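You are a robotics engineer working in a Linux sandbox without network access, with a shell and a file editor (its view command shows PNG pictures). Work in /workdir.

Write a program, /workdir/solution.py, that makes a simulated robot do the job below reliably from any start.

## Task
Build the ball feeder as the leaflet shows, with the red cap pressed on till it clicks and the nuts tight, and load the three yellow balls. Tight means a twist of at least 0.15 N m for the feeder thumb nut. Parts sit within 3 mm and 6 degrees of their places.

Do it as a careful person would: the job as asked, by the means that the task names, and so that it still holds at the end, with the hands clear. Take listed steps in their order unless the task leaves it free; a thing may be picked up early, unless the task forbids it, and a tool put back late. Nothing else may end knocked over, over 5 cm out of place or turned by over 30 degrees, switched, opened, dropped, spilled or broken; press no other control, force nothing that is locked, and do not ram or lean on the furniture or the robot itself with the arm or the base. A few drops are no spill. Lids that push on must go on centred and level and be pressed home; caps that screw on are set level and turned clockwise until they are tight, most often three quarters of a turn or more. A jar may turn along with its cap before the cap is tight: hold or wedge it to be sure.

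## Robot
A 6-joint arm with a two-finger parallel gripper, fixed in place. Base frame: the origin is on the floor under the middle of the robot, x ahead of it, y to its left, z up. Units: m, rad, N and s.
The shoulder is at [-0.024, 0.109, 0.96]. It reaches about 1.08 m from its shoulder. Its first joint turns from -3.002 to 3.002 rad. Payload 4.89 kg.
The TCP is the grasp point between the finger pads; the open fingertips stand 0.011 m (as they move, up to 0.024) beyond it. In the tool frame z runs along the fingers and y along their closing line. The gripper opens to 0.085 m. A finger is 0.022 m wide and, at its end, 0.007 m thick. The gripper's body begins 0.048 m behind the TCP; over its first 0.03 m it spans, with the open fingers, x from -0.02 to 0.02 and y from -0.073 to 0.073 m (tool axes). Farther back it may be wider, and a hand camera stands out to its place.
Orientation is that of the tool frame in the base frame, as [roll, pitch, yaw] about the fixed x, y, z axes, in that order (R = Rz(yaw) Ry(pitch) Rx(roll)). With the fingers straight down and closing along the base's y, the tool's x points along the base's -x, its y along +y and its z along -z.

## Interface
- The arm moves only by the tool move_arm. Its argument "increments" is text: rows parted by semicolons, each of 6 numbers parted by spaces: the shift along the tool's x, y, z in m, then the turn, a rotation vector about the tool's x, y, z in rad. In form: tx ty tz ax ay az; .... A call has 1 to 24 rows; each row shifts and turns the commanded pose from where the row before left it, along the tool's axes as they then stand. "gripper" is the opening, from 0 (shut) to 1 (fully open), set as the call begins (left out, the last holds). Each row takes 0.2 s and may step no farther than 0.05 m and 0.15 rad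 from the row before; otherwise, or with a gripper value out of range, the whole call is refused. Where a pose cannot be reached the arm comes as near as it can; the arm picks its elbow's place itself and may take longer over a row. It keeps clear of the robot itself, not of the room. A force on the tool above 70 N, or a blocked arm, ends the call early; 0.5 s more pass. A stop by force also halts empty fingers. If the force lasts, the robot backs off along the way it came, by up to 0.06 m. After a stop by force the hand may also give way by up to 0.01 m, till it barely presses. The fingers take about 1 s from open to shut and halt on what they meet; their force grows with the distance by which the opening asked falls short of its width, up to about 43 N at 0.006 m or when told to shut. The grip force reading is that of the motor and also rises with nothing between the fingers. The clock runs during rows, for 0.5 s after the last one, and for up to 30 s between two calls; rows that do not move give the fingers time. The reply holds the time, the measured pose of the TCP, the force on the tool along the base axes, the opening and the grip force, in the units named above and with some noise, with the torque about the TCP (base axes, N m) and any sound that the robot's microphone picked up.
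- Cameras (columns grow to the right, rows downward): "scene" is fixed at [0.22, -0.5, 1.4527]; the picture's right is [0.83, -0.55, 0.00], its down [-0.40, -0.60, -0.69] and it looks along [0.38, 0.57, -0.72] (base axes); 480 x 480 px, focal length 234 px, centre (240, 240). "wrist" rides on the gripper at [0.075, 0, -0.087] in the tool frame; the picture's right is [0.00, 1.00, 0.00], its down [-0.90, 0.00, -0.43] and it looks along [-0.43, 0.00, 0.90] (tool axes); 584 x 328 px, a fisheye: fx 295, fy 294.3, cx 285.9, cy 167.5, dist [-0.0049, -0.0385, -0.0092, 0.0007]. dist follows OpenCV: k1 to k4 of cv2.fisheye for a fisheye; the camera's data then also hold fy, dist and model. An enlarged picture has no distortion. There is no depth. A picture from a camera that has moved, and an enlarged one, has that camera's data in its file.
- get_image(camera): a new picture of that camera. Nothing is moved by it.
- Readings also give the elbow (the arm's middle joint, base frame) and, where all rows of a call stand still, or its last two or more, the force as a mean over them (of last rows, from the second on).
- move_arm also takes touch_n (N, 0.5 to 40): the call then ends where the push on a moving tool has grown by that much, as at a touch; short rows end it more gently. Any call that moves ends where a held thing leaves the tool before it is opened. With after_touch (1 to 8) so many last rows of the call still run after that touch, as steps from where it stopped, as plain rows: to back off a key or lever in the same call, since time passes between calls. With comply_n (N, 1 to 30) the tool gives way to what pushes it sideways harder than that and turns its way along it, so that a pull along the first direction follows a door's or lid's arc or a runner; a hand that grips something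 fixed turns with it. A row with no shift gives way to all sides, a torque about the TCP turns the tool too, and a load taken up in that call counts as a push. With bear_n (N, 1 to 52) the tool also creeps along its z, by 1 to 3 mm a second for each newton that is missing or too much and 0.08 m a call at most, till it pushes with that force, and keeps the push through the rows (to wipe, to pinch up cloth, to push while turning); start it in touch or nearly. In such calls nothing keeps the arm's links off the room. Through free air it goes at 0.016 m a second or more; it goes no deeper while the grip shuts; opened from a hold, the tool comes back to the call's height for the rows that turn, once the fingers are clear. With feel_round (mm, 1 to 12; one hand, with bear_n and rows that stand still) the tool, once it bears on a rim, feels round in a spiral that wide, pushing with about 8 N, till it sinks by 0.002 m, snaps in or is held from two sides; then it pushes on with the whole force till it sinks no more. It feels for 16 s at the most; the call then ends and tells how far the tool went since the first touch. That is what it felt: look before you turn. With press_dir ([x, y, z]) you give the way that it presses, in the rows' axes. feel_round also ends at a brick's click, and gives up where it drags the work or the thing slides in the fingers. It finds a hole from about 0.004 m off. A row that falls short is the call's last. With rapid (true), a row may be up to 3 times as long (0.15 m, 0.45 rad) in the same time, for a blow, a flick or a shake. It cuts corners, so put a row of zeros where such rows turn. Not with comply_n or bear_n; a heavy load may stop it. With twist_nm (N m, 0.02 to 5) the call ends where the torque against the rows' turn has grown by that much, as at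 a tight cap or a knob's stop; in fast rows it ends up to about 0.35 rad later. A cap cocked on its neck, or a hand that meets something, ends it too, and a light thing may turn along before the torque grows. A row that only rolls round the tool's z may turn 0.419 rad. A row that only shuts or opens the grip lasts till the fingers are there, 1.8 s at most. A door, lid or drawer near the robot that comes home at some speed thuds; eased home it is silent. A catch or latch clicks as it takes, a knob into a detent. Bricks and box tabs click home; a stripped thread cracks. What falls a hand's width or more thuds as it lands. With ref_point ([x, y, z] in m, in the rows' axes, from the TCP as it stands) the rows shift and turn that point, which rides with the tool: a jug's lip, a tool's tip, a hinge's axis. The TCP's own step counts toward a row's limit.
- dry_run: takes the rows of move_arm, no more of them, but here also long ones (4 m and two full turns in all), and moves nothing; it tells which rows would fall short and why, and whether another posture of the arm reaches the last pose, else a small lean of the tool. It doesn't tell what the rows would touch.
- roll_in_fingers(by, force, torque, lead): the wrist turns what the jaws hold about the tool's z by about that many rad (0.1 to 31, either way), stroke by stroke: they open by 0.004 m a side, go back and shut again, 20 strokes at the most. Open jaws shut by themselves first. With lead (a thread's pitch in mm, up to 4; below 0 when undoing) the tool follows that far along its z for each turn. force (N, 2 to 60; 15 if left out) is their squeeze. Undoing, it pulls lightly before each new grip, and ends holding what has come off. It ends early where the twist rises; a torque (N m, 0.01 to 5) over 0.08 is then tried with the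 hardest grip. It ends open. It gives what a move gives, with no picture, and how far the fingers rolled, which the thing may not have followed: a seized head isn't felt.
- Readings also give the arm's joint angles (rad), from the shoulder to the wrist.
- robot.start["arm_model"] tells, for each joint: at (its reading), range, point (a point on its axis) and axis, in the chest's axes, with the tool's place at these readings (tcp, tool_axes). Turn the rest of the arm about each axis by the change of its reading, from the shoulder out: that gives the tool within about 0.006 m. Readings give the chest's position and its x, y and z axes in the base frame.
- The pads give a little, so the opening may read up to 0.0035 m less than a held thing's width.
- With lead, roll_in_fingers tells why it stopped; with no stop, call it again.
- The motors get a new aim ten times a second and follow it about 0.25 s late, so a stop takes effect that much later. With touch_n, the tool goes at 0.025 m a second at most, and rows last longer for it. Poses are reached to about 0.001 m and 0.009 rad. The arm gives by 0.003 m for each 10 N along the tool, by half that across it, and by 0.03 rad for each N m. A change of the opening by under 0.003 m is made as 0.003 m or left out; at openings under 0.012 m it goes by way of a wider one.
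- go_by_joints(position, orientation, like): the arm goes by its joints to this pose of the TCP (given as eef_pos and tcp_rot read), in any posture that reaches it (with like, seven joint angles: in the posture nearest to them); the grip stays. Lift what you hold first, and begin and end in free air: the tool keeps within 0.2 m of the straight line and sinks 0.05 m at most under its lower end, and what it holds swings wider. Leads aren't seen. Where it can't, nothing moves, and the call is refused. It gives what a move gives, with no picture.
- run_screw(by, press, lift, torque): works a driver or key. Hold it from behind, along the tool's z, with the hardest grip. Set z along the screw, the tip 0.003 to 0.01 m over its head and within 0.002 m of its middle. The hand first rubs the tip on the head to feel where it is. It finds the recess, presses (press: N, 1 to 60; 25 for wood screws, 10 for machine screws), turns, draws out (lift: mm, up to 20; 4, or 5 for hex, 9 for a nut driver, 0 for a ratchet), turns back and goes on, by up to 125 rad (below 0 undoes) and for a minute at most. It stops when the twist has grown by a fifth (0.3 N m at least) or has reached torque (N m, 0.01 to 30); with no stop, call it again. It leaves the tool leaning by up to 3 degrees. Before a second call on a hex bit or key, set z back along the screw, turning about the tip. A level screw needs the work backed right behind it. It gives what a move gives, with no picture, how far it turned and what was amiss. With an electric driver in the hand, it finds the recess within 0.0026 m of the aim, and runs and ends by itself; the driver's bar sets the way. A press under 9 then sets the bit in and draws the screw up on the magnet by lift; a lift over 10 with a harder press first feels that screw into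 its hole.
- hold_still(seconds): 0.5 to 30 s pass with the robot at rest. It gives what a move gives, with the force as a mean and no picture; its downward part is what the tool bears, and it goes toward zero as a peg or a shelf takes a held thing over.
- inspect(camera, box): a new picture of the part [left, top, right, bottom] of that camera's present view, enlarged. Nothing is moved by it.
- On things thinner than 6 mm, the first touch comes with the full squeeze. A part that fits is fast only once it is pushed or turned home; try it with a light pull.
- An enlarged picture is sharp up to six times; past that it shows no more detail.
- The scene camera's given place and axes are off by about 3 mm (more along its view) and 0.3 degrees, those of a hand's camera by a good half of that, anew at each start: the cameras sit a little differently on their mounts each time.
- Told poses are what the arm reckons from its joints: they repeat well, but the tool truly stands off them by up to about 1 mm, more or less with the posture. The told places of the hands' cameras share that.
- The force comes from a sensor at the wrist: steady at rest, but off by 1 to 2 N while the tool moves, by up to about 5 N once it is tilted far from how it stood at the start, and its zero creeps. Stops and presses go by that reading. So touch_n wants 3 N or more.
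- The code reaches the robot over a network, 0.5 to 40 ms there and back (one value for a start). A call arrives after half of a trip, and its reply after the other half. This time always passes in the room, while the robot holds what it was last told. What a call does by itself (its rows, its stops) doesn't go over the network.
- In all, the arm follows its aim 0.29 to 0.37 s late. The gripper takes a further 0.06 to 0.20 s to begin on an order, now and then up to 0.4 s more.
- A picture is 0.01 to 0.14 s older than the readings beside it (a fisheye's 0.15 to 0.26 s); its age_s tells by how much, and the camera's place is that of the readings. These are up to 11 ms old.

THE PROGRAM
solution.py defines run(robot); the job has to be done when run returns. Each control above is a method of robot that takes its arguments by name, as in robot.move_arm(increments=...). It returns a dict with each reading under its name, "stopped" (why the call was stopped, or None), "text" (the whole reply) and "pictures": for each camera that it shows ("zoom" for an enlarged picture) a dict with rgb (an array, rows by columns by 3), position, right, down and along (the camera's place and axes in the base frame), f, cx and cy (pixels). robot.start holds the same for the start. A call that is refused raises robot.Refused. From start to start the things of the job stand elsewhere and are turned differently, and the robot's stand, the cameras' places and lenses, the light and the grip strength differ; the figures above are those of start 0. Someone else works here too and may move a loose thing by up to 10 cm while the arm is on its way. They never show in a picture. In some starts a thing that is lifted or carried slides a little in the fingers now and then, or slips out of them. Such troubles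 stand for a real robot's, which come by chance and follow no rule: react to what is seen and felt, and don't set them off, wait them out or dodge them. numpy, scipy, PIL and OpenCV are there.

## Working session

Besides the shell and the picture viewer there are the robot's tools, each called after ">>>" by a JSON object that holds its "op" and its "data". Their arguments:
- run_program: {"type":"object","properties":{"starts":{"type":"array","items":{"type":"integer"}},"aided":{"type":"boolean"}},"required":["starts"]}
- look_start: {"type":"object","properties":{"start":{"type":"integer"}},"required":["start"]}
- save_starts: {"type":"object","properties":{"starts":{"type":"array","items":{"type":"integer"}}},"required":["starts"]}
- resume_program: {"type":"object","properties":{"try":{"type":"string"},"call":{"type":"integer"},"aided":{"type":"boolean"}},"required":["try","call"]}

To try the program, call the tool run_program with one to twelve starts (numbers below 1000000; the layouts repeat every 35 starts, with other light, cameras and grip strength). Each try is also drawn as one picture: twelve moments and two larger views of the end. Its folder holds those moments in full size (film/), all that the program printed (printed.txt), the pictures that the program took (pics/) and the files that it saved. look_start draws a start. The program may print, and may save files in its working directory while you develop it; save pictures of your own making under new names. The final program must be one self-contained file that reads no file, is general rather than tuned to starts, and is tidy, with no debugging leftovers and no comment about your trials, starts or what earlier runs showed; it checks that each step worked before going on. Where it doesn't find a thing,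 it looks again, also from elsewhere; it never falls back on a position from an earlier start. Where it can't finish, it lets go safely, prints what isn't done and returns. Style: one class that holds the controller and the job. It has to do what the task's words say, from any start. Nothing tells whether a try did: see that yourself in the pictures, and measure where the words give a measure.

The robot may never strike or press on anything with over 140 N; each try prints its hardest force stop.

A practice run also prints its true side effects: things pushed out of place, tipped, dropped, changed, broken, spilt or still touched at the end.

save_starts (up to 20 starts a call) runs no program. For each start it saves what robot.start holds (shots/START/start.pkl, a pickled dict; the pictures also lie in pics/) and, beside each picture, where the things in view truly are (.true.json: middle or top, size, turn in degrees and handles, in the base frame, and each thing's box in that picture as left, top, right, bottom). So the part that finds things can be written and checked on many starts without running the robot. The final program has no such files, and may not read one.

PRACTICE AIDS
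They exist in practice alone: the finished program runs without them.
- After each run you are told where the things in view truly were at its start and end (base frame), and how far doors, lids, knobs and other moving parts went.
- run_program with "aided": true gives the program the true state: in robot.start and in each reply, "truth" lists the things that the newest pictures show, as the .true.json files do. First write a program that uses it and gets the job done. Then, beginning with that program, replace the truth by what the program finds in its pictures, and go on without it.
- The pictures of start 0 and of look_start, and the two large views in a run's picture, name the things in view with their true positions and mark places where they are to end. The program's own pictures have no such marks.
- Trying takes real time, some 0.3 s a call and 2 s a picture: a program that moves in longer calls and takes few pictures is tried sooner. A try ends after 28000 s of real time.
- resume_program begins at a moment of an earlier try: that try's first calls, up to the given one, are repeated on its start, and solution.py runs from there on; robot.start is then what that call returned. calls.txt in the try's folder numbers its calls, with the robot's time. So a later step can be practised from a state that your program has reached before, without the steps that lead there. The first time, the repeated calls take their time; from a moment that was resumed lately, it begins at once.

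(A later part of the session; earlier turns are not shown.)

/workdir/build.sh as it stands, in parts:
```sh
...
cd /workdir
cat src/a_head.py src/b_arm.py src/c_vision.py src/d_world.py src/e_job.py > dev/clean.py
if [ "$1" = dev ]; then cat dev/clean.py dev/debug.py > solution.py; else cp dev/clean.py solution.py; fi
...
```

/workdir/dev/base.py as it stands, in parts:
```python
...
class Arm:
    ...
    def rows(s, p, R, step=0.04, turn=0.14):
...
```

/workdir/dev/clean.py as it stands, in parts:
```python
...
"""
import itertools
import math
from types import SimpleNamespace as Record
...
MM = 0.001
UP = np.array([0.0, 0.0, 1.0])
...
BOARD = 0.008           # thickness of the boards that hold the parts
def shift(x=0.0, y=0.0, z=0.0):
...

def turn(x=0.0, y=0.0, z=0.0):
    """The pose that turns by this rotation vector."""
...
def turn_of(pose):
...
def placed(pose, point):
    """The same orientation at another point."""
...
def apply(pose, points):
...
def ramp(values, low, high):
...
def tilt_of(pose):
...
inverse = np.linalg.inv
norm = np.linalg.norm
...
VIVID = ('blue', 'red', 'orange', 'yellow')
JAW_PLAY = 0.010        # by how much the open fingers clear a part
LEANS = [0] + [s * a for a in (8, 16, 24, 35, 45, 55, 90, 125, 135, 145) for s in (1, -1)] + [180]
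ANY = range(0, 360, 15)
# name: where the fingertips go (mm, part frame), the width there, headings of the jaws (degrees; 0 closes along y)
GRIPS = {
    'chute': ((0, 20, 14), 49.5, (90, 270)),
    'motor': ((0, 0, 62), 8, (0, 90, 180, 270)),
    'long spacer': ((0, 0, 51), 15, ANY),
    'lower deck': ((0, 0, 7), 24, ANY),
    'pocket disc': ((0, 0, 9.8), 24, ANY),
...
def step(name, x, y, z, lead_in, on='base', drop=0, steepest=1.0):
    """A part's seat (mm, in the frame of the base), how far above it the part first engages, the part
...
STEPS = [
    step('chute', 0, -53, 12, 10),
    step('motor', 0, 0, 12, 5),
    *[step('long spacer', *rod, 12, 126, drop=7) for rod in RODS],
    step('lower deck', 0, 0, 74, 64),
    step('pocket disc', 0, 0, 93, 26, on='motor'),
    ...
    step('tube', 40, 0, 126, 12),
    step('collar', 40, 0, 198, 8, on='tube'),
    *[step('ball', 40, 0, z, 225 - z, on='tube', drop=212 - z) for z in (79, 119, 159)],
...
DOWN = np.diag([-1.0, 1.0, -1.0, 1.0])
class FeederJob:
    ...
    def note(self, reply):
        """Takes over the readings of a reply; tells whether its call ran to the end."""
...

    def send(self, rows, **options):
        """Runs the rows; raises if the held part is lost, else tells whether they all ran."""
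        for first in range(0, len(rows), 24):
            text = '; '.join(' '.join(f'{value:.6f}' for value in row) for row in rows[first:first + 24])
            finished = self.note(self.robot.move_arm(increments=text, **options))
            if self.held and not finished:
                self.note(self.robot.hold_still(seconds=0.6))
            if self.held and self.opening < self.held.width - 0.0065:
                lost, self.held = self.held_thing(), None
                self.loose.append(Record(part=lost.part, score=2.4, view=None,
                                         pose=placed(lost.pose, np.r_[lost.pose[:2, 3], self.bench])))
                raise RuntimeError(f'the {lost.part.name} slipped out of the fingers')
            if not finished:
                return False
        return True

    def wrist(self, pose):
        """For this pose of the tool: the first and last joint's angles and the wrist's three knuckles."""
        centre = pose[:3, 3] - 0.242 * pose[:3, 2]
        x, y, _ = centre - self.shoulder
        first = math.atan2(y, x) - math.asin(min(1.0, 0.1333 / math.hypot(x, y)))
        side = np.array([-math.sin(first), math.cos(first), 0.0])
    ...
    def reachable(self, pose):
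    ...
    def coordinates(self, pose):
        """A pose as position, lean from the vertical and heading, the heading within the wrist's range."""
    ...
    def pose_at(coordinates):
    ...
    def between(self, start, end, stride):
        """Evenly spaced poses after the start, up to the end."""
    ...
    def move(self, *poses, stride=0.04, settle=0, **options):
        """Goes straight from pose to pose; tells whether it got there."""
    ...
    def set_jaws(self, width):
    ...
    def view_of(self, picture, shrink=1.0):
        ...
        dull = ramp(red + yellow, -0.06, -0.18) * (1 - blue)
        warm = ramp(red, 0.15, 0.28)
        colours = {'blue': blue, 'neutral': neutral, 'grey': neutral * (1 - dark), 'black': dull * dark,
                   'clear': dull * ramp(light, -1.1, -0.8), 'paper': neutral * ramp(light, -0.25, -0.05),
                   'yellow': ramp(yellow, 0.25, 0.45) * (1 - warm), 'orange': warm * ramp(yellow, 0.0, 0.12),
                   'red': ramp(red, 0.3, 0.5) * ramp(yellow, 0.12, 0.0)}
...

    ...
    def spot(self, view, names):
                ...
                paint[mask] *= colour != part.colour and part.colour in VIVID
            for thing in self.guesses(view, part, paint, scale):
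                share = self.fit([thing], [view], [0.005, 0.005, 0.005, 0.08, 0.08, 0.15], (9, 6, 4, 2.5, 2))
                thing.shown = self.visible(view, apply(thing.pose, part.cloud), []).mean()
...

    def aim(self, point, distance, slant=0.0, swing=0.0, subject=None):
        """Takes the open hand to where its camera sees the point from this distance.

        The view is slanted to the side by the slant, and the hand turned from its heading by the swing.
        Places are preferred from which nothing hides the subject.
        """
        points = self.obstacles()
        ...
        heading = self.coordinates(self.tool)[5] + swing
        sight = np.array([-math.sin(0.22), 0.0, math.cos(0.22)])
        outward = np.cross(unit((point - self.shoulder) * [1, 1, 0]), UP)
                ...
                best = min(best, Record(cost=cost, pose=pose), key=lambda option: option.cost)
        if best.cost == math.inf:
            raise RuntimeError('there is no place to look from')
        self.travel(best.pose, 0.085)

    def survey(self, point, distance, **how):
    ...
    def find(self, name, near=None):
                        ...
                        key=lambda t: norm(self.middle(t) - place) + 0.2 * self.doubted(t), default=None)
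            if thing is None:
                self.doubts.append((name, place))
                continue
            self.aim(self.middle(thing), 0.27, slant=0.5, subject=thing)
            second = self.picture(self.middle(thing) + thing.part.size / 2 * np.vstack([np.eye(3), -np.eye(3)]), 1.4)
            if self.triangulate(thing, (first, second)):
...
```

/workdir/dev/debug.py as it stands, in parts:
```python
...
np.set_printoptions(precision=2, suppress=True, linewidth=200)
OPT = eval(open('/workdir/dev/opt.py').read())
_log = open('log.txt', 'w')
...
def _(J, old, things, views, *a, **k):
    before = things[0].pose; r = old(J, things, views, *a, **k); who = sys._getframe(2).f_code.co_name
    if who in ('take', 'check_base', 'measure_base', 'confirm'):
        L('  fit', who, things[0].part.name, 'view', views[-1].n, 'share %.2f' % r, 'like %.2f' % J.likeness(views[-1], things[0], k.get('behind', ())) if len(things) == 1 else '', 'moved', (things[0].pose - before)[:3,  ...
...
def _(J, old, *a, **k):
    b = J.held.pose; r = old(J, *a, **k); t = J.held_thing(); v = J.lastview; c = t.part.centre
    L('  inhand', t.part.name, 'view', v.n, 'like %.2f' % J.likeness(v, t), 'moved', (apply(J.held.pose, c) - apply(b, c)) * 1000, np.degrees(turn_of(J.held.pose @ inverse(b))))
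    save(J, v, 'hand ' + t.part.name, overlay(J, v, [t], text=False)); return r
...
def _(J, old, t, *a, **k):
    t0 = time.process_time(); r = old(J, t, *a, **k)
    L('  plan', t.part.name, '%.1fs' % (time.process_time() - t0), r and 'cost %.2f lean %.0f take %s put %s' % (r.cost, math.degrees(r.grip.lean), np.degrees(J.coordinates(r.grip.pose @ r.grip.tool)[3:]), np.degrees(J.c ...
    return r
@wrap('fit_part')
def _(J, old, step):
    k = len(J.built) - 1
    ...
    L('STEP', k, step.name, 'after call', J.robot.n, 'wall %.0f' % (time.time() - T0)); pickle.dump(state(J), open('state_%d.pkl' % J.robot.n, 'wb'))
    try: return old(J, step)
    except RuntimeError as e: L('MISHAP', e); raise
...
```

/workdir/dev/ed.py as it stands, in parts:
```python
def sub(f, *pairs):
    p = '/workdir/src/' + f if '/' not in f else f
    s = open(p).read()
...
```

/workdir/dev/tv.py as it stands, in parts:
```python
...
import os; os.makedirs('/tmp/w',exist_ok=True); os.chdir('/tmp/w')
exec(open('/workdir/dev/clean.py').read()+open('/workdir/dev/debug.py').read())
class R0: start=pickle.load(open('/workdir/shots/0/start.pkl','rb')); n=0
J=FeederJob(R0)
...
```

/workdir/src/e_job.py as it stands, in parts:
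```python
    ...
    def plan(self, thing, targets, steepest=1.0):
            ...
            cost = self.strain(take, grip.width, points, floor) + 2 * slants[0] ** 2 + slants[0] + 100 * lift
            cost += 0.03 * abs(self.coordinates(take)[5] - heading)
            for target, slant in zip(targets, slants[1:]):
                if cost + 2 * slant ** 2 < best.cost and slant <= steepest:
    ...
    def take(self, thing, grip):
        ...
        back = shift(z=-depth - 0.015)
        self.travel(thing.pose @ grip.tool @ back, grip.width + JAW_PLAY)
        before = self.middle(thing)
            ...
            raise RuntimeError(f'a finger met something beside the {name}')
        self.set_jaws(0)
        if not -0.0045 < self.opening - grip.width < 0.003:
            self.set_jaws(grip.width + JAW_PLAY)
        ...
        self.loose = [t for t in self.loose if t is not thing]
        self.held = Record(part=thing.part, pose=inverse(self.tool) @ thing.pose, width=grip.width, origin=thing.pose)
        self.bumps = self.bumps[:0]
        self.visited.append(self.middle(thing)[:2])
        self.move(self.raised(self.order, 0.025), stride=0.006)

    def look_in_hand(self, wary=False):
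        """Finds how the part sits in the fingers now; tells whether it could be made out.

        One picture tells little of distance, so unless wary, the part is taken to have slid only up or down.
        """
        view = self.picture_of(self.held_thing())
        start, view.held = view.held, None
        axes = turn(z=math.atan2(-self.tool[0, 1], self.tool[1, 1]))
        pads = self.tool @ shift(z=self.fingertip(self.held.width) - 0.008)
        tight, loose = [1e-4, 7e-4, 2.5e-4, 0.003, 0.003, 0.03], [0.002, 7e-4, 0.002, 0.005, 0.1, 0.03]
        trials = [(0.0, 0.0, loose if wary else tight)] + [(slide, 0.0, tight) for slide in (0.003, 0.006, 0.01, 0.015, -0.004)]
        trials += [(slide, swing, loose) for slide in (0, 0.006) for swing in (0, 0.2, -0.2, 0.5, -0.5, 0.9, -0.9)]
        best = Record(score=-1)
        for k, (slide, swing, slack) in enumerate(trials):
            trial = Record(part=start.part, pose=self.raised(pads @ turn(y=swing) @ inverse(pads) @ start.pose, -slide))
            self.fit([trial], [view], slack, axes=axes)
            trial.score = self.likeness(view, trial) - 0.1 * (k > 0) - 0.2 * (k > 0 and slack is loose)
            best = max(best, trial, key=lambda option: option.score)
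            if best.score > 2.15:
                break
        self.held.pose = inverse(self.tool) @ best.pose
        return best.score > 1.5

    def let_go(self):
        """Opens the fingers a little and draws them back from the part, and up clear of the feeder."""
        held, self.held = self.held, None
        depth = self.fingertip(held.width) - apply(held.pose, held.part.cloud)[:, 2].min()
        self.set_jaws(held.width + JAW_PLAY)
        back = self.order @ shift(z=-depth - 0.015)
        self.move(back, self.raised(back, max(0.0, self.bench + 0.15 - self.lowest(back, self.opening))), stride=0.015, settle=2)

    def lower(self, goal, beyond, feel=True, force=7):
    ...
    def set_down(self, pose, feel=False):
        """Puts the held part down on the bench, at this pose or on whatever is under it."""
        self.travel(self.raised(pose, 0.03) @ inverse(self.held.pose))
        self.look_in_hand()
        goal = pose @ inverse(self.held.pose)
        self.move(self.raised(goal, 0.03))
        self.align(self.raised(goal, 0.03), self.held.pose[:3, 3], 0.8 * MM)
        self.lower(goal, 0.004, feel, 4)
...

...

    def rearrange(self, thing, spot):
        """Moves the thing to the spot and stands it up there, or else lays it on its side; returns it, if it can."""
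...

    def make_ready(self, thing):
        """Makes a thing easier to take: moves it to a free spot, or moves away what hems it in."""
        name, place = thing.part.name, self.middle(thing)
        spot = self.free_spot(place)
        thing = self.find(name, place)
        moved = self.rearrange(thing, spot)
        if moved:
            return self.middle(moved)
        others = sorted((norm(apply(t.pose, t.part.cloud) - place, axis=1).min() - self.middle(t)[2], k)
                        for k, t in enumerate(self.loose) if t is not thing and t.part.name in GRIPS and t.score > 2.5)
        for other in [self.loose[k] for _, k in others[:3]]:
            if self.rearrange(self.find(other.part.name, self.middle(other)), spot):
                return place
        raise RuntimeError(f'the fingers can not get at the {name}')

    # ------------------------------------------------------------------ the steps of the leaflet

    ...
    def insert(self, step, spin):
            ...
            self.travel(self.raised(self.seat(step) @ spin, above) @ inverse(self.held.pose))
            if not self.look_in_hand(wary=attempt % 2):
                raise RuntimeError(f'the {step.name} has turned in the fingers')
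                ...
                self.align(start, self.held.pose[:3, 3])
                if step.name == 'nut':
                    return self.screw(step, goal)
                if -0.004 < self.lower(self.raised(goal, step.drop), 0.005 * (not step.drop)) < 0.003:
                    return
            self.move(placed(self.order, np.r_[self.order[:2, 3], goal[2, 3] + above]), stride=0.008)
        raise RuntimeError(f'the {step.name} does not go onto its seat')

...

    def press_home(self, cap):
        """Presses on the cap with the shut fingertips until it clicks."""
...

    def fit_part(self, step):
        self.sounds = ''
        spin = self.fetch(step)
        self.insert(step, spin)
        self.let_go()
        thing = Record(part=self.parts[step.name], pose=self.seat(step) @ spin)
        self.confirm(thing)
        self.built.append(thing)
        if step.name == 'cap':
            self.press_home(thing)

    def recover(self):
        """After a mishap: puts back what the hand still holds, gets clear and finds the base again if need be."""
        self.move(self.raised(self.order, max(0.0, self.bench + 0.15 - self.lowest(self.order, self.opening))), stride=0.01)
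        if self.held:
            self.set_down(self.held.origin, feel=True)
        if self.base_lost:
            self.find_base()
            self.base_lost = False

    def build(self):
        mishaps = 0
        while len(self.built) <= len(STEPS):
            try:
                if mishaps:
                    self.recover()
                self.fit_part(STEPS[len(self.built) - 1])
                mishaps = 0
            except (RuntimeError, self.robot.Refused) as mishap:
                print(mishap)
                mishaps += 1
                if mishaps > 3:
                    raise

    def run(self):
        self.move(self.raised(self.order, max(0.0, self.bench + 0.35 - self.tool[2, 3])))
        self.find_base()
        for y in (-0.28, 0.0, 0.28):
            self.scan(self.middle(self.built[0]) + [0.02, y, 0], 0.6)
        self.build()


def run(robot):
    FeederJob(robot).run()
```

View /tmp/a.png

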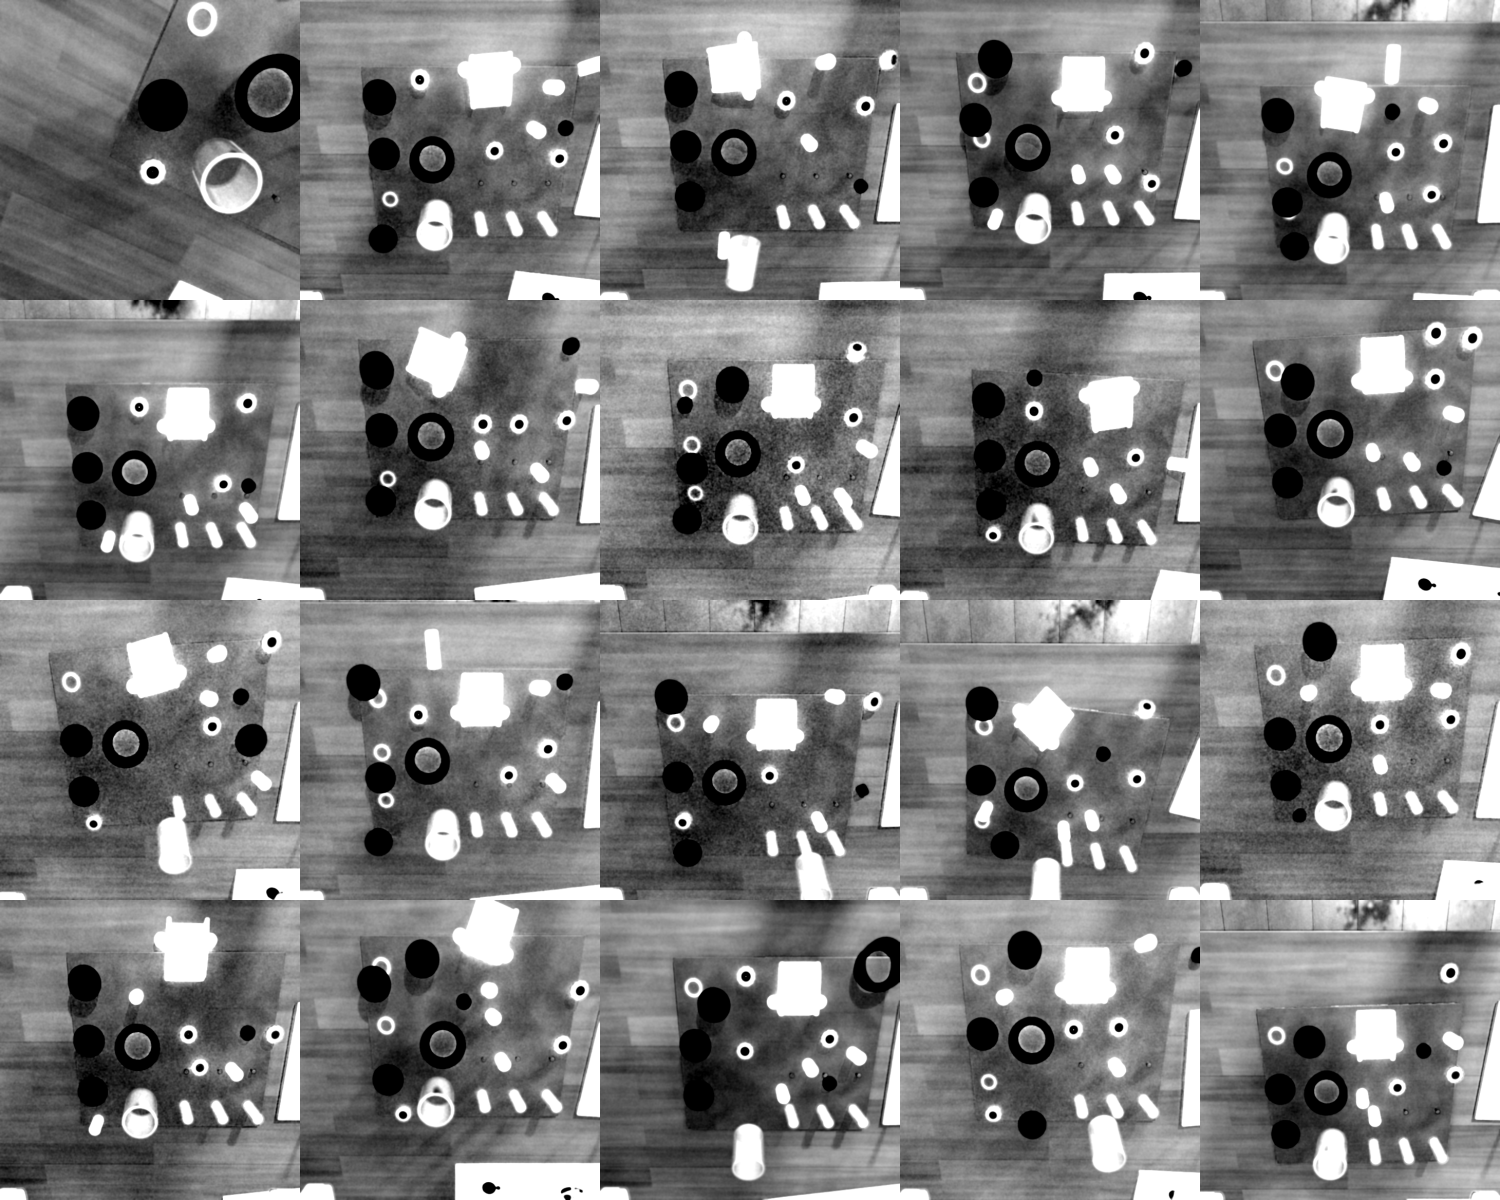

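```bash
cd /workdir; cat runs/021_start*/log.txt | python3 -c "
import sys,re,collections
d=collections.defaultdict(list)
for l in sys.stdin:
    m=re.match(r'  fit (confirm|take) (.*) view \d+ share (\S+) like (\S+)',l)
    if m: d[m[1],m[2]].append('%s/%s'%(m[3][1:],m[4]))
    m=re.match(r'  inhand (.*) view \d+ like (\S+)',l)
    if m: d['hand',m[1]].append(m[2])
for k in sorted(d): print(k,' '.join(d[k][:14]))
"; grep -h "lower left" runs/021_start{0,15}/log.txt | awk '{printf "%s ", $3}'
```

```text
('confirm', 'cap') .81/2.76 .83/2.80 .82/2.81 .81/2.76
('confirm', 'chute') .88/2.63 .85/2.57 .90/2.62 .89/2.59
('confirm', 'collar') .35/1.81 .40/1.98
('confirm', 'long spacer') .94/2.77 .92/2.38 .91/2.37 .99/2.74 .98/2.75 .87/2.52 .96/2.76 .96/2.72 .87/2.29 .99/2.77 .92/2.40 .88/2.14
('confirm', 'lower deck') .86/2.24 .85/2.28 .85/2.24 .88/2.26
('confirm', 'motor') .63/2.48 .57/2.33 .65/2.50 .53/2.00
('confirm', 'nut') .55/2.38 .20/1.19 .54/2.09 .60/2.45 .61/2.32 .60/2.28 .59/2.35 .60/2.26 .59/2.37
('confirm', 'pocket disc') .84/2.39 .85/2.34 .89/2.38 .87/2.36
('confirm', 'short spacer') .92/2.34 .86/2.47 .93/2.53 .87/2.26 .93/2.57 .95/2.61 .90/2.31 .78/2.27 .93/2.57 .89/2.28 .85/2.47
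('confirm', 'top deck') .57/2.13 .85/2.45 .80/2.39
('confirm', 'tube') .70/2.14 .74/2.13
('hand', 'cap') 2.57 2.49 2.19 2.62
('hand', 'chute') 2.33 2.36 2.35 2.36
('hand', 'collar') 2.03 2.53 2.06 2.41 2.40
('hand', 'long spacer') 2.16 2.53 2.41 2.40 2.51 2.37 2.54 2.50 2.15 2.43 2.53 2.46
('hand', 'lower deck') 2.17 2.18 2.19 2.17
('hand', 'motor') 2.23 2.13 1.50 1.51 1.86 1.84 1.95 2.02 2.25
('hand', 'nut') 2.29 2.05 2.38 2.33 2.25 2.13 2.34 2.26 2.41
('hand', 'pocket disc') 2.30 2.27 2.23 2.25
('hand', 'short spacer') 2.35 2.26 2.31 2.48 2.28 2.14 2.27 2.54 2.54 2.39 2.15
('hand', 'top deck') 2.42 2.43 2.32
('hand', 'tube') 1.99 2.45 2.50 2.61 1.93 2.35 1.82
('take', 'ball') .00/2.92 .00/2.94 .00/2.92 .00/2.87 .00/2.87 .00/2.92 .00/2.92 .00/2.92 .00/2.91
('take', 'cap') .74/2.71 .81/2.77 .82/2.78 .75/2.73
('take', 'chute') .66/2.47 .72/2.53 .72/2.62 .67/2.46
('take', 'collar') .66/2.55 .67/2.52 .68/2.62 .70/2.60 .68/2.54
('take', 'long spacer') .88/2.71 .78/2.69 .91/2.77 .80/2.66 .80/2.63 .74/2.55 .70/2.57 .71/2.58 .83/2.72 .87/2.72 .72/2.58 .81/2.68
('take', 'lower deck') .87/2.40 .84/2.35 .88/2.38 .88/2.40
('take', 'motor') .63/2.45 .53/2.08 .48/2.18 .46/1.87 .58/2.08
('take', 'nut') .60/2.48 .53/2.20 .62/2.44 .58/2.43 .58/2.38 .63/2.53 .57/2.32 .57/2.33 .63/2.40 .59/2.26 .57/2.46
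('take', 'pocket disc') .89/2.43 .86/2.39 .90/2.44 .90/2.41 .89/2.42
('take', 'short spacer') .95/2.81 .98/2.89 .59/2.44 .81/2.71 .94/2.80 .95/2.85 .96/2.79 .90/2.78 .94/2.82 .96/2.83 .93/2.76 .97/2.83
('take', 'top deck') .89/2.59 .89/2.57 .76/2.41
('take', 'tube') .72/2.32 .80/2.47 .73/2.64 .81/2.54 .79/2.27 .82/2.28 .88/2.63
-0.3 0.4 0.0 0.6 -1.1 -0.3 -0.5 -0.3 -0.2 -0.1 -1.7 2.6 -0.2 -1.9 -0.2 27.1 0.4 -0.5 -1.0 -1.4 -0.1 -0.1 1.8 0.7 -2.1 -1.7 2.9 0.2 -1.5 
```

```bash
cd /workdir; cat dev/ed.py; cat build.sh; cp -r src src_021; cat > /tmp/e.py <<'E'
import sys; sys.path.insert(0,'/workdir/dev')
from ed import *
A,B,C,D,E=['/workdir/src/'+n for n in ('a_head.py','b_arm.py','c_vision.py','d_world.py','e_job.py')]
sub(A,"step('collar', 40, 0, 198, 8, on='tube')","step('collar', 40, 0, 196.3, 10, on='tube')",
 "JAW_PLAY = 0.010        # by how much the open fingers clear a part\n",
 "JAW_PLAY = 0.010        # by how much the open fingers clear a part\nBALL_SQUEEZE = 0.0025   # the balls are hollow and crack in a full grip\nNUT_RUN = 0.006         # how far above its seat a nut meets the thread\nNUT_TORQUE = 0.25\n")
method(B,'send','''    def send(self, rows, **options):
        """Runs the rows; raises if the held part is lost, else tells whether they all ran."""
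        for first in range(0, len(rows), 24):
            text = '; '.join(' '.join(f'{value:.6f}' for value in row) for row in rows[first:first + 24])
            finished = self.note(self.robot.move_arm(increments=text, **options))
            gone = 'left the tool' in (self.reply['stopped'] or '')
            if self.held and not finished:
                self.note(self.robot.hold_still(seconds=0.6))
            if self.held and (self.opening < self.held.width - 0.0065 or gone and self.held.part.name == 'ball'):
                self.lose()
            if not finished:
                return False
        return True

    def lose(self):
        """Notes that the held part has fallen, and about where to look for it."""
        lost, self.held = self.held_thing(), None
        self.loose.append(Record(part=lost.part, score=2.4, view=None,
                                 pose=placed(lost.pose, np.r_[lost.pose[:2, 3], self.bench])))
        raise RuntimeError(f'the {lost.part.name} slipped out of the fingers')
''')
method(B,'travel','''    def travel(self, goal, jaws=None, wary=0.0):
        """Goes to the goal over everything in between, and by feel for the wary last stretch down."""
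        width = max(self.opening, jaws or 0)
        points = self.obstacles()
        lowest = self.bench + (0.16 if norm((goal - self.tool)[:2, 3]) > 0.06 else 0.03)
        for floor in np.arange(lowest, self.bench + 0.36, 0.02):
            ends = [self.raised(pose, max(0.0, floor - self.lowest(pose, width))) for pose in (self.order, goal)]
            path = ends[:1] + self.between(*ends, 0.03)
            if all(self.gap(pose, width, points, self.held) > 0.01 for pose in path):
                break
        options = {} if jaws is None else {'gripper': min(1.0, jaws / 0.085)}
        wary = min(wary, ends[1][2, 3] - goal[2, 3])
        arrived = ends[0][2, 3] < self.order[2, 3] + MM or self.move(ends[0], stride=0.025)
        arrived = arrived and self.move(ends[1], self.raised(goal, wary), settle=0 if wary else 2, **options)
        if arrived and wary and not self.move(goal, stride=0.005, settle=2, touch_n=5):
            self.bumps = np.vstack([self.bumps, apply(self.tool, self.hand(width)[2, 1] * [[0, 1, 1], [0, -1, 1]])])
            arrived = False
        if not arrived:
            raise RuntimeError(f'the arm was stopped on its way: {self.reply["stopped"]}')
''')
sub(C,"""        warm = ramp(red, 0.15, 0.28)
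""","""        warm = ramp(red, 0.15, 0.28)
        around = cv2.resize(ndimage.median_filter((red + yellow)[6::12, 6::12], 17), red.shape[::-1])
        pale = ramp(np.clip(around, -0.02, 0.08) - red - yellow, 0.04, 0.1) * (1 - blue)
""","'clear': dull * ramp(light","'clear': pale * ramp(light",
"""            for thing in self.guesses(view, part, paint, scale):
                share""","""            known = [Record(part=part, pose=t.pose, merit=0.5) for t in self.loose if t.part is part and t.score > 2.9]
            for thing in self.guesses(view, part, paint, scale) + known:
                share""")
sub(D,"""    def aim(self, point, distance, slant=0.0, swing=0.0, subject=None):
        \"\"\"Takes the open hand to where its camera sees the point from this distance.

        The view is slanted to the side by the slant, and the hand turned from its heading by the swing.
        Places are preferred from which nothing hides the subject.
""","""    def aim(self, point, distance, slant=0.0, swing=0.0, subject=None, inward=0.22):
        \"\"\"Takes the open hand to where its camera sees the point from this distance; tells whether it could.

        The line of sight runs inward toward the fingers and is slanted to the side by the slant; the hand
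        is turned from its heading by the swing. Places are preferred from which nothing hides the subject.
""","np.array([-math.sin(0.22), 0.0, math.cos(0.22)])","np.array([-math.sin(inward), 0.0, math.cos(inward)])",
"""        if best.cost == math.inf:
            raise RuntimeError('there is no place to look from')
        self.travel(best.pose, 0.085)
""","""        if best.cost < math.inf:
            self.travel(best.pose, 0.085)
        return best.cost < math.inf
""",
"""            if thing is None:
                self.doubts.append((name, place))
                continue
            self.aim(self.middle(thing), 0.27, slant=0.5, subject=thing)
""","""            if thing is None or not self.aim(self.middle(thing), 0.27, slant=0.5, subject=thing):
                self.doubts.append((name, place))
                continue
""")
method(E,'grips','''    def holds(self, part, lying):
        """Poses of the tool on a part that it grips, each with the width between the fingers.

        A round part that lies can also be taken nearer its foot, or by its two faces.
        """
        site, width, _ = GRIPS[part.name]
        site, width = np.array(site) * MM, width * MM
        for lean in np.radians(LEANS):
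            attitude = DOWN @ turn(y=lean)
            tip = 0.011 * (UP + attitude[:3, 2])
            corners = tip + 0.011 * np.array([[1], [-1]]) * attitude[:3, 0]
            if abs(lean) < math.pi / 2:
                tip[2] -= min(0.0, corners[:, 2].min())
            else:
                tip[2] -= max(0.0, site[2] + corners[:, 2].max() - part.height + 1.5 * MM)
            if lying:
                forward = np.sign(attitude[0, 2])
                tip[0] -= forward * max(0.0, (forward * corners[:, 0]).max() - part.radius + 1.5 * MM)
            for slide in (0.0, 0.005, 0.01) if lying and not part.folds and abs(attitude[2, 2]) < 0.6 else (0.0,):
                yield placed(attitude, tip - slide * UP) @ shift(z=-self.fingertip(width)), width, 50 * slide
        if lying and not part.folds and part.height < 0.07:
            for roll in (math.pi / 2, -math.pi / 2):
                across = shift(z=part.height / 2 - site[2]) @ turn(y=math.pi / 2) @ turn(z=roll)
                yield across @ shift(z=0.004 - self.fingertip(part.height)), part.height, 0.3

    def grips(self, thing):
        """Ways to take the thing from above: each with the thing's pose, spun if it is round, and the tool's on it."""
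        part, pose = thing.part, thing.pose
        site, _, headings = GRIPS[part.name]
        site = shift(*np.array(site) * MM)
        if part.name == 'ball':
            pose = shift(*self.middle(thing) - part.centre)
        elif not part.folds and 0.02 < tilt_of(pose) < 3.12:
            pose = pose @ turn(z=math.atan2(pose[2, 1], pose[2, 0]))
        ends = [pose] + [pose @ shift(z=part.height) @ turn(y=math.pi)] * part.reversible
        holds = list(self.holds(part, abs(pose[2, 2]) < 0.7))
        for end in (end for end in ends if end[2, 2] > -0.3 or not part.reversible):
            for heading, (hold, width, cost) in itertools.product(np.radians(headings), holds):
                if part.folds:
                    grip = Record(pose=end, tool=site @ turn(z=heading) @ hold, width=width, cost=cost)
                else:
                    grip = Record(pose=end @ turn(z=heading), tool=site @ hold, width=width, cost=cost)
                if (grip.pose @ grip.tool)[2, 2] < -0.55:
                    yield grip

    def on_board(self, view, tool, width):
        """How much it looks as if the open fingers would come down on the edge of a board, which is dark."""
        tips = apply(tool, np.array([(x, y * (width + JAW_PLAY + 0.008) / 2, self.fingertip(width))
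                                     for x in (-0.011, 0, 0.011) for y in (1, -1)]))
        dark = ramp(self.sample(view.light, self.project(view, tips)[None])[0], -0.2, -0.4)
        return (dark * (tips[:, 2] < self.bench + BOARD + MM)).max()
''')
sub(E,"""            cost += 0.03 * abs(self.coordinates(take)[5] - heading)
""","""            cost += grip.cost + 2 * self.on_board(thing.view, take, grip.width)
            cost += 0.03 * abs(self.coordinates(take)[5] - heading)
""",
"self.travel(thing.pose @ grip.tool @ back, grip.width + JAW_PLAY)","self.travel(thing.pose @ grip.tool @ back, grip.width + JAW_PLAY, wary=0.05)",
"        self.set_jaws(0)\n        if not -0.0045","        self.set_jaws(grip.width - BALL_SQUEEZE if name == 'ball' else 0)\n        if not -0.0045",
"""        self.held = Record(part=thing.part, pose=inverse(self.tool) @ thing.pose, width=grip.width, origin=thing.pose)
""","""        self.held = Record(part=thing.part, pose=inverse(self.tool) @ thing.pose, width=grip.width,
                           origin=thing.pose, taken=self.order)
""",
"""        self.move(self.raised(self.order, 0.025), stride=0.006)
""","""        self.move(self.raised(self.order, 0.025), stride=0.006)
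        self.move(self.raised(self.order, max(0.0, self.bench + 0.16 - self.lowest(self.order, self.opening))),
                  stride=0.025, settle=2)
        self.look_in_hand()
""")
method(E,'look_in_hand','''    def look_in_hand(self, wary=False):
        """Finds how the part sits in the fingers now; tells whether it could be made out.

        One picture tells little of distance, so unless wary, the part is taken to have slid only up or down.
        """
        view = self.picture_of(self.held_thing())
        start, view.held = view.held, None
        axes = turn(z=math.atan2(-self.tool[0, 1], self.tool[1, 1]))
        pads = self.tool @ shift(z=self.fingertip(self.held.width) - 0.008)
        room = apply(start.pose, start.part.cloud)[:, 2].max() - pads[2, 3] + 0.008
        tight, loose = [1e-4, 7e-4, 2.5e-4, 0.003, 0.003, 0.03], [0.002, 7e-4, 0.002, 0.005, 0.1, 0.03]
        trials = [(0.0, 0.0, loose if wary else tight)]
        trials += [(slide, 0.0, tight) for slide in (*np.arange(0.003, room, 0.003), -0.004)]
        trials += [(slide, swing, loose) for slide in np.arange(0, room, 0.008)
                   for swing in (0, 0.2, -0.2, 0.5, -0.5, 0.9, -0.9)]
        best = Record(score=-1)
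        for k, (slide, swing, slack) in enumerate(trials):
            trial = Record(part=start.part, pose=self.raised(pads @ turn(y=swing) @ inverse(pads) @ start.pose, -slide))
            self.fit([trial], [view], slack, axes=axes)
            shown = [self.in_frame(view, apply(t.pose, t.part.cloud)).mean() for t in (start, trial)]
            trial.score = (self.likeness(view, trial) - 0.1 * (k > 0) - 0.2 * (k > 0 and slack is loose)
                           - max(0.0, shown[0] - shown[1]))
            best = max(best, trial, key=lambda option: option.score)
            if best.score > 2.15:
                break
        if best.score > 1.55:
            self.held.pose = inverse(self.tool) @ best.pose
        elif start.part.name == 'ball':
            self.lose()
        return best.score > 1.55
''')
sub(E,"""        self.travel(self.raised(pose, 0.03) @ inverse(self.held.pose))
        self.look_in_hand()
        goal = pose @ inverse(self.held.pose)
        self.move(self.raised(goal, 0.03))
""","""        self.travel(self.raised(pose, 0.05) @ inverse(self.held.pose))
        before = self.held.pose
        self.look_in_hand()
        goal = pose @ inverse(self.held.pose)
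        if not self.reachable(goal):
            goal = pose @ inverse(before)
        self.move(self.raised(goal, 0.03), stride=0.005, touch_n=4)
""")
method(E,'rearrange','''    def plan_move(self, thing, spot):
        """A plan that stands the thing up at the spot, or else lays it on its side or its head there, or None."""
        part = thing.part
        stances = [((0,), part.centre[2]), ((math.pi / 2, -math.pi / 2), part.radius), ((math.pi,), part.centre[2])]
        for tilts, lift in stances[:1 if part.folds else 3]:
            plan = self.plan(thing, [shift(*spot + (lift + BOARD) * UP) @ turn(z=a) @ turn(y=tilt) @ shift(*-part.centre)
                                     for a in np.radians(ANY) for tilt in tilts])
            if plan:
                return plan

    def blocker(self, thing, spot):
        """The loose part that keeps the fingers from moving the thing to the spot, or None."""
        loose, self.loose = self.loose, [t for t in self.loose if t.part.name not in GRIPS]
        plan = self.plan_move(thing, spot)
        self.loose = loose
        if plan:
            take, width = plan.grip.pose @ plan.grip.tool, plan.grip.width + JAW_PLAY
            return min((t for t in loose if t is not thing and t.part.name in GRIPS), default=None,
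                       key=lambda t: self.gap(take, width, apply(t.pose, t.part.cloud)))
''')
method(E,'make_ready','''    def make_ready(self, thing):
        """Makes a thing easier to take: moves it, or what hems it in, to a free spot. Tells where it is then."""
        name, place = thing.part.name, self.middle(thing)
        spot = self.free_spot(place)
        for depth in range(3):
            thing = self.find(thing.part.name, self.middle(thing))
            plan = self.plan_move(thing, spot)
            if plan:
                self.take(thing, plan.grip)
                moved = self.set_down(self.raised(plan.target, -BOARD))
                return place if depth else self.middle(moved)
            thing = self.blocker(thing, spot)
            if not thing:
                break
        raise RuntimeError(f'the fingers can not get at the {name}')
''')
sub(E,"""                if step.name == 'nut':
                    return self.screw(step, goal)
                if -0.004 < self.lower(self.raised(goal, step.drop), 0.005 * (not step.drop)) < 0.003:
                    return
""","""                if step.name == 'nut':
                    if self.lower(self.raised(goal, NUT_RUN), 0.005, force=4) < 0.003 and self.screw(goal):
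                        return
                elif -0.004 < self.lower(self.raised(goal, step.drop), 0.005 * (not step.drop)) < 0.003:
                    return
""")
method(E,'screw','''    def screw(self, goal):
        """Runs the held nut down its thread; tells whether it came tight on its seat, else takes it off again."""
        held, self.held = self.held, None
        rolled = 0.0
        for _ in range(8):
            if self.tool[2, 3] < goal[2, 3] - MM:
                self.move(self.raised(self.order, 0.003), settle=2)
            turns = (self.tool[2, 3] - goal[2, 3]) / MM + 1.5
            self.note(self.robot.roll_in_fingers(by=min(31.0, turns * math.tau), lead=1.0, torque=NUT_TORQUE, force=15))
            self.order, rolled = self.tool, rolled + abs(self.reply.get('fingers rolled', 0))
            if 'torque asked' in (self.reply['stopped'] or ''):
                if self.tool[2, 3] < goal[2, 3] + 0.004:
                    self.held = held
                    return True
                break
        for _ in range(3):
            if self.opening > held.width + 0.003:
                self.note(self.robot.roll_in_fingers(by=-min(31.0, rolled + 6), lead=-1.0, force=15))
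        self.order = self.tool
        self.set_jaws(0)
        self.held = held
        return False
''')
method(E,'confirm','''    def seated(self, step):
        """Looks whether the step's part sits on its seat; returns it as it sits, or None."""
        thing = Record(part=self.parts[step.name], pose=self.seat(step))
        for slant in (0.0, 0.0) if step.name == 'ball' else (None, 0.3, 0.7):
            if slant is not None:
                self.aim(self.middle(thing), 0.25, slant, 0.5, thing, inward=0.22 * bool(slant))
            trial = Record(part=thing.part, pose=thing.pose)
            view = self.picture_of(trial)
            share = self.fit([trial], [view], [0.002, 0.002, 0.0002, 0.005, 0.005, 0.04], behind=self.built)
            off = norm(self.middle(trial) - self.middle(thing))
            if share > 0.3 and self.likeness(view, trial, self.built) > 1.7 and off < 0.0035:
                return trial
''')
method(E,'press_home','''    def press_home(self, step):
        """Presses on the seated cap with the shut fingertips until it clicks."""
        top = apply(self.seat(step), self.parts[step.name].height * UP)
        goal = self.pose_at(np.r_[top + self.fingertip(0) * UP, 0, 0, self.coordinates(self.tool)[5]])
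        self.travel(self.raised(goal, 0.03), 0.0)
        self.move(self.raised(goal, 0.003), stride=0.01)
        home = False
        for depth in np.arange(0.009, 0.024, 0.003):
            self.move(self.raised(goal, -depth), stride=0.002, settle=2)
            home = 'snap' in self.sounds or 'click' in self.sounds
            if home or self.reply['force'][2] > 36:
                home = home or self.tool[2, 3] < goal[2, 3] + MM
                break
        self.move(self.raised(goal, 0.04), stride=0.008, settle=2, gripper=0.4)
        if not home:
            raise RuntimeError('the cap does not click')
''')
method(E,'fit_part','''    def fit_part(self, step, again):
        """Does one step of the leaflet. When tried again, the part may already have got onto its seat."""
        if not (again and (step.name != 'nut' or self.tight) and self.seated(step)):
            self.sounds, self.tight = '', False
            self.insert(step, self.fetch(step))
            self.tight = True
            self.let_go()
        if step.name == 'cap':
            self.press_home(step)
        thing = self.seated(step)
        if not thing:
            raise RuntimeError(f'the {step.name} is not to be seen on its seat')
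        self.built.append(thing)
        self.tight = False
''')
method(E,'recover','''    def recover(self):
        """After a mishap: gets clear, puts back what the hand still holds and finds the base again if need be."""
        self.move(self.raised(self.order, max(0.0, self.bench + 0.16 - self.lowest(self.order, self.opening))), stride=0.01)
        if self.held:
            pose = self.held.origin
            if tilt_of(inverse(self.held.taken) @ pose @ inverse(self.held.pose)) > 0.2:
                pose = self.held.taken @ self.held.pose
                pose = self.raised(pose, self.bench - apply(pose, self.held.part.cloud)[:, 2].min())
            self.set_down(pose, feel=True)
        if self.base_lost:
            self.find_base()
            self.base_lost = False
''')
method(E,'build','''    def build(self):
        """Works through the steps, and tries each again after a mishap."""
        mishaps = 0
        while len(self.built) <= len(STEPS):
            try:
                if mishaps:
                    self.recover()
                self.fit_part(STEPS[len(self.built) - 1], mishaps > 0)
                mishaps = 0
            except (RuntimeError, self.robot.Refused) as mishap:
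                mishaps += 1
                if mishaps > 5:
                    raise
                print(f'Trying again: {mishap}.')
''')
method(E,'run','''    def run(self):
        try:
            self.move(self.raised(self.order, max(0.0, self.bench + 0.35 - self.tool[2, 3])))
            self.find_base()
            for y in (-0.28, 0.0, 0.28):
                self.scan(self.middle(self.built[0]) + [0.02, y, 0], 0.6)
            self.build()
            print('The feeder is built and loaded.')
        except (RuntimeError, self.robot.Refused) as mishap:
            left = ', '.join(step.name for step in STEPS[max(0, len(self.built) - 1):])
            print(f'Giving up: {mishap}. Not fitted: {left}.')
            self.base_lost = False
            with contextlib.suppress(RuntimeError, self.robot.Refused):
                self.recover()
''')
sub(A,"import itertools\n","import contextlib\nimport itertools\n")
sub(B,"        self.base_lost = False\n","        self.base_lost = False\n        self.tight = False                  # whether the present step's part was felt to go home\n")
G='/workdir/dev/debug.py'
sub(G,"'cost %.2f lean %.0f take %s put %s' % (r.cost, math.degrees(r.grip.lean),","'cost %.2f width %.0f take %s put %s' % (r.cost, r.grip.width * 1000,",
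 "def _(J, old, step):","def _(J, old, step, again):","try: return old(J, step)","try: return old(J, step, again)","'measure_base', 'confirm')","'measure_base', 'seated')",
 "r = old(J, *a, **k); t = J.held_thing(); v = J.lastview","t0 = time.process_time(); r = old(J, *a, **k); t = J.held_thing(); v = J.lastview",
 "np.degrees(turn_of(J.held.pose @ inverse(b))))","np.degrees(turn_of(J.held.pose @ inverse(b))), r, '%.1fs' % (time.process_time() - t0))")
E
python3 /tmp/e.py && ./build.sh dev && tail -12 dev/clean.py
```

```text
def sub(f, *pairs):
    p = '/workdir/src/' + f if '/' not in f else f
    s = open(p).read()
    for a, b in zip(pairs[::2], pairs[1::2]):
        assert s.count(a) == 1, (s.count(a), a)
        s = s.replace(a, b)
    open(p, 'w').write(s)
def method(f, name, new):
    import re
    p = '/workdir/src/' + f; s = open(p).read()
    m = re.search(r'^(    @staticmethod\n)?    def %s\(.*?(?=^    (def |@|# --)|^def |\Z)' % name, s, re.S | re.M); assert m, name
    tail = '\n' if m.group(0).endswith('\n\n') and new else ''
    if m.group(0).endswith('\n\n\n') and new: tail = '\n\n'
    open(p, 'w').write(s[:m.start()] + new + tail + s[m.end():])
#!/bin/bash
cd /workdir
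cat src/a_head.py src/b_arm.py src/c_vision.py src/d_world.py src/e_job.py > dev/clean.py
if [ "$1" = dev ]; then cat dev/clean.py dev/debug.py > solution.py; else cp dev/clean.py solution.py; fi
python -m py_compile solution.py && wc -l solution.pyTraceback (most recent call last):
  File "/tmp/e.py", line 7, in <module>
    method(B,'send','''    def send(self, rows, **options):
    ~~~~~~^^^^^^^^^^^^^^^^^^^^^^^^^^^^^^^^^^^^^^^^^^^^^^^^^
            """Runs the rows; raises if the held part is lost, else tells whether they all ran."""
            ^^^^^^^^^^^^^^^^^^^^^^^^^^^^^^^^^^^^^^^^^^^^^^^^^^^^^^^^^^^^^^^^^^^^^^^^^^^^^^^^^^^^^^
    ...<17 lines>...
            raise RuntimeError(f'the {lost.part.name} slipped out of the fingers')
            ^^^^^^^^^^^^^^^^^^^^^^^^^^^^^^^^^^^^^^^^^^^^^^^^^^^^^^^^^^^^^^^^^^^^^^
    ''')
    ^^^^
  File "/workdir/dev/ed.py", line 10, in method
    p = '/workdir/src/' + f; s = open(p).read()
                                 ~~~~^^^
FileNotFoundError: [Errno 2] No such file or directory: '/workdir/src//workdir/src/b_arm.py'
```

```bash
cd /workdir; sed -i "s#p = '/workdir/src/' + f; s = open(p).read()#p = '/workdir/src/' + f if '/' not in f else f; s = open(p).read()#" dev/ed.py; cp src_021/* src/; python3 /tmp/e.py && cat > /tmp/e2.py <<'E'
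import sys; sys.path.insert(0,'/workdir/dev')
from ed import *
sub('b_arm.py',"self.tight = False                  # whether the present step's part was felt to go home","self.delivered = False              # whether the present step's part may be on its seat")
method('e_job.py','fit_part','''    def fit_part(self, step):
        """Does one step of the leaflet."""
        if not (self.delivered and self.seated(step)):
            self.sounds, self.delivered = '', False
            self.insert(step, self.fetch(step))
            self.delivered = True
            self.let_go()
        if step.name == 'cap':
            self.press_home(step)
        thing = self.seated(step)
        if not thing:
            raise RuntimeError(f'the {step.name} is not to be seen on its seat')
        self.built.append(thing)
        self.delivered = False
''')
sub('e_job.py',"STEPS[len(self.built) - 1], mishaps > 0)","STEPS[len(self.built) - 1])",
"""            if not self.look_in_hand(wary=attempt % 2):""","""            self.delivered = step.name != 'nut'
            if not self.look_in_hand(wary=attempt % 2):""",
"""        if self.held:
            pose = self.held.origin
""","""        if self.held:
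            pose, self.delivered = self.held.origin, False
""")
sub('/workdir/dev/debug.py',"def _(J, old, step, again):","def _(J, old, step):","try: return old(J, step, again)","try: return old(J, step)")
E
python3 /tmp/e2.py; ./build.sh dev; cat > /tmp/t.py <<'E'
exec(open('/workdir/dev/tv.py').read())
import sys; L=print
def refind(run,a,b,name):
    v1=RV(run,a); J.loose=[t for t in J.loose]; found=J.spot(v1,['short spacer','nut','tube','collar','ball','ball ring'])
    v2=RV(run,b); J.order=J.tool
    t=max((t for t in found if t.part.name==name),key=lambda t:t.score)
    J.loose=[x for x in J.loose if norm(J.middle(x)-J.middle(t))>.02]+[t]
    J.triangulate(t,(v1,v2)); return t
for run,a,b,name in (('021_start7',275,277,'short spacer'),('021_start13',380,382,'nut'),('021_start13',415,417,'nut'),('021_start0',264,266,'short spacer')):
    t=refind(run,a,b,name); J.plan(t,[J.seat(STEPS[len(J.built)-1])@turn(z=a) for a in np.radians(ANY)],STEPS[len(J.built)-1].steepest); J.plan_move(t,np.array([.66,.4,.74]))
v=RV('021_start15',359); print([(t.part.name,round(t.score,2)) for t in J.spot(v,['nut','tube','collar','ball','ball ring'])])
J.loose=[]; print([(t.part.name,round(t.score,2)) for t in J.spot(v,['nut','tube','collar','ball','ball ring'])])
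for n in (58,64,70):
    v=RV('021_start15',n); v0=RV('021_start15',58); h=J.held; v=RV('021_start15',n); J.held=h; v.held=J.held_thing(); J.picture_of=lambda *a: v; J.lastview=v; J.look_in_hand()
E
python3 /tmp/t.py
```

```text
1604 solution.py
  tri short spacer True view 277 mid [714.9  148.04 755.74] foot 1.4 tilt 64.8 like 2.64 views 275 277 0.5s
  plan short spacer 0.8s cost 5.11 width 15 take [-9.78  0.47 87.24] put [ 27.45 -47.61  30.05]
  plan short spacer 0.9s cost 4.97 width 15 take [-9.78  0.47 87.24] put [-14.24 -53.13 -15.  ]
  tri nut True view 382 mid [879.96  39.95 756.17] foot 4.8 tilt 90.0 like 2.21 views 380 382 0.8s
  plan nut 0.0s None
  plan nut 0.1s None
  plan nut 0.2s cost 0.69 width 16 take [ 0.  -0.  92.8] put [ 0.  0. 30.]
  tri nut True view 417 mid [878.25  39.93 751.46] foot 0.2 tilt 90.0 like 2.39 views 415 417 0.8s
  plan nut 0.0s None
  plan nut 0.0s None
  plan nut 0.4s cost 7.10 width 16 take [ 44.97  -1.69 -92.15] put [  0.  -0. -75.]
  tri short spacer True view 266 mid [472.55  46.4  747.36] foot 0.2 tilt 90.0 like 2.78 views 264 266 0.4s
  plan short spacer 0.7s cost 5.60 width 15 take [ 43.17  12.72 -73.59] put [ -4.4  -44.88  -5.44]
  plan short spacer 2.3s None
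  plan short spacer 6.8s None
  plan short spacer 2.0s None
[('ball', np.float32(3.88)), ('collar', np.float32(3.65)), ('nut', np.float32(3.61)), ('tube', np.float32(3.42)), ('nut', np.float32(2.69))]
[('ball', np.float32(3.88)), ('collar', np.float32(3.65)), ('nut', np.float32(3.61)), ('tube', np.float32(3.42)), ('nut', np.float32(2.69))]
  inhand motor view 58 like 2.29 moved [-2.01  1.4  29.07] [ -0.71 -10.63   0.16] True 0.9s
  inhand motor view 64 like 2.24 moved [-1.51  1.24 28.14] [ -0.75 -10.15   0.  ] True 0.9s
  inhand motor view 70 like 2.10 moved [-6.6   0.96 32.3 ] [ -0.35 -25.35  -0.51] True 1.0s
```

```bash
cd /workdir; cat > /tmp/t.py <<'E'
exec(open('/workdir/dev/tv.py').read())
L=print
ims=[]
for n in (58,70):
    v0=RV('021_start15',58); h=J.held; v=RV('021_start15',n); J.held=h; st=J.held_thing(); v.held=None
    axes = turn(z=math.atan2(-J.tool[0, 1], J.tool[1, 1])); pads = J.tool @ shift(z=J.fingertip(h.width) - 0.008)
    tight, loose = [1e-4, 7e-4, 2.5e-4, 0.003, 0.003, 0.03], [0.002, 7e-4, 0.002, 0.005, 0.1, 0.03]
    res=[]
    for slide,swing,sl in [(s,0,tight) for s in np.arange(.021,.04,.003)]+[(s,w,loose) for s in (.024,.032) for w in (0,.2,-.2,-.5)]:
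        t=Record(part=st.part,pose=J.raised(pads@turn(y=swing)@inverse(pads)@st.pose,-slide)); sh=J.fit([t],[v],sl,axes=axes)
        r=J.likeness(v,t); res.append((r,t,sl is tight)); print(n,round(slide*1000),swing,'share %.2f like %.2f'%(sh,r),(inverse(axes)@(t.pose-st.pose))[:3,3]*1000,'tilt %.1f'%math.degrees(tilt_of(t.pose)))
    for k in (True,False): ims.append(overlay(J,v,[max((x for x in res if x[2]==k),key=lambda x:x[0])[1]]))
ims=[i[:380,110:470] for i in ims]
sheet(ims,4,380)
E
python3 /tmp/t.py
```

```text
58 21 0 share 0.25 like 1.57 [  0.03   0.37 -20.95] tilt 0.4
58 24 0 share 0.29 like 1.58 [  0.     0.55 -23.91] tilt 0.3
58 27 0 share 0.23 like 1.53 [ -0.01   0.67 -26.96] tilt 0.3
58 30 0 share 0.20 like 1.58 [  0.01   0.74 -29.93] tilt 0.3
58 33 0 share 0.21 like 1.58 [  0.03   0.45 -32.9 ] tilt 0.4
58 36 0 share 0.20 like 1.65 [ -0.01   0.36 -36.13] tilt 0.4
58 39 0 share 0.21 like 1.61 [ -0.02   0.48 -39.04] tilt 0.3
58 24 0 share 0.29 like 1.60 [  1.     0.61 -24.34] tilt 0.3
58 24 0.2 share 0.25 like 1.50 [-13.9    0.28 -22.82] tilt 11.7
58 24 -0.2 share 0.60 like 2.29 [ 17.45   1.74 -26.63] tilt 10.9
58 24 -0.5 share 0.38 like 1.92 [ 36.09   1.5  -14.1 ] tilt 31.0
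58 32 0 share 0.24 like 1.62 [ -0.71   0.81 -31.06] tilt 0.3
58 32 0.2 share 0.23 like 1.60 [ -9.87   0.52 -30.45] tilt 7.3
58 32 -0.2 share 0.32 like 1.81 [ 17.1    1.81 -29.09] tilt 14.4
58 32 -0.5 share 0.36 like 2.09 [ 33.42   0.94 -23.95] tilt 26.8
70 21 0 share 0.30 like 1.73 [  0.     0.38 -21.  ] tilt 0.5
70 24 0 share 0.23 like 1.59 [  0.02   0.56 -23.82] tilt 0.5
70 27 0 share 0.16 like 1.50 [ -0.02   0.4  -26.97] tilt 0.5
70 30 0 share 0.18 like 1.52 [  0.01   0.52 -30.03] tilt 0.5
70 33 0 share 0.22 like 1.61 [ -0.02   0.52 -32.97] tilt 0.5
70 36 0 share 0.23 like 1.66 [  0.01   0.69 -36.08] tilt 0.4
70 39 0 share 0.23 like 1.67 [ -0.09   0.82 -39.2 ] tilt 0.5
70 24 0 share 0.26 like 1.69 [  2.07   0.56 -21.67] tilt 2.0
70 24 0.2 share 0.30 like 1.65 [-14.57   0.3  -20.77] tilt 12.3
70 24 -0.2 share 0.42 like 2.07 [ 13.92   1.44 -24.05] tilt 10.6
70 24 -0.5 share 0.39 like 1.95 [ 33.72   1.75 -14.08] tilt 29.7
70 32 0 share 0.23 like 1.64 [ -3.24   0.34 -32.93] tilt 3.5
70 32 0.2 share 0.18 like 1.48 [-14.11   0.67 -29.47] tilt 11.5
70 32 -0.2 share 0.36 like 1.84 [ 15.02   1.73 -26.31] tilt 13.2
70 32 -0.5 share 0.34 like 2.10 [ 32.19   1.04 -25.61] tilt 24.9
```

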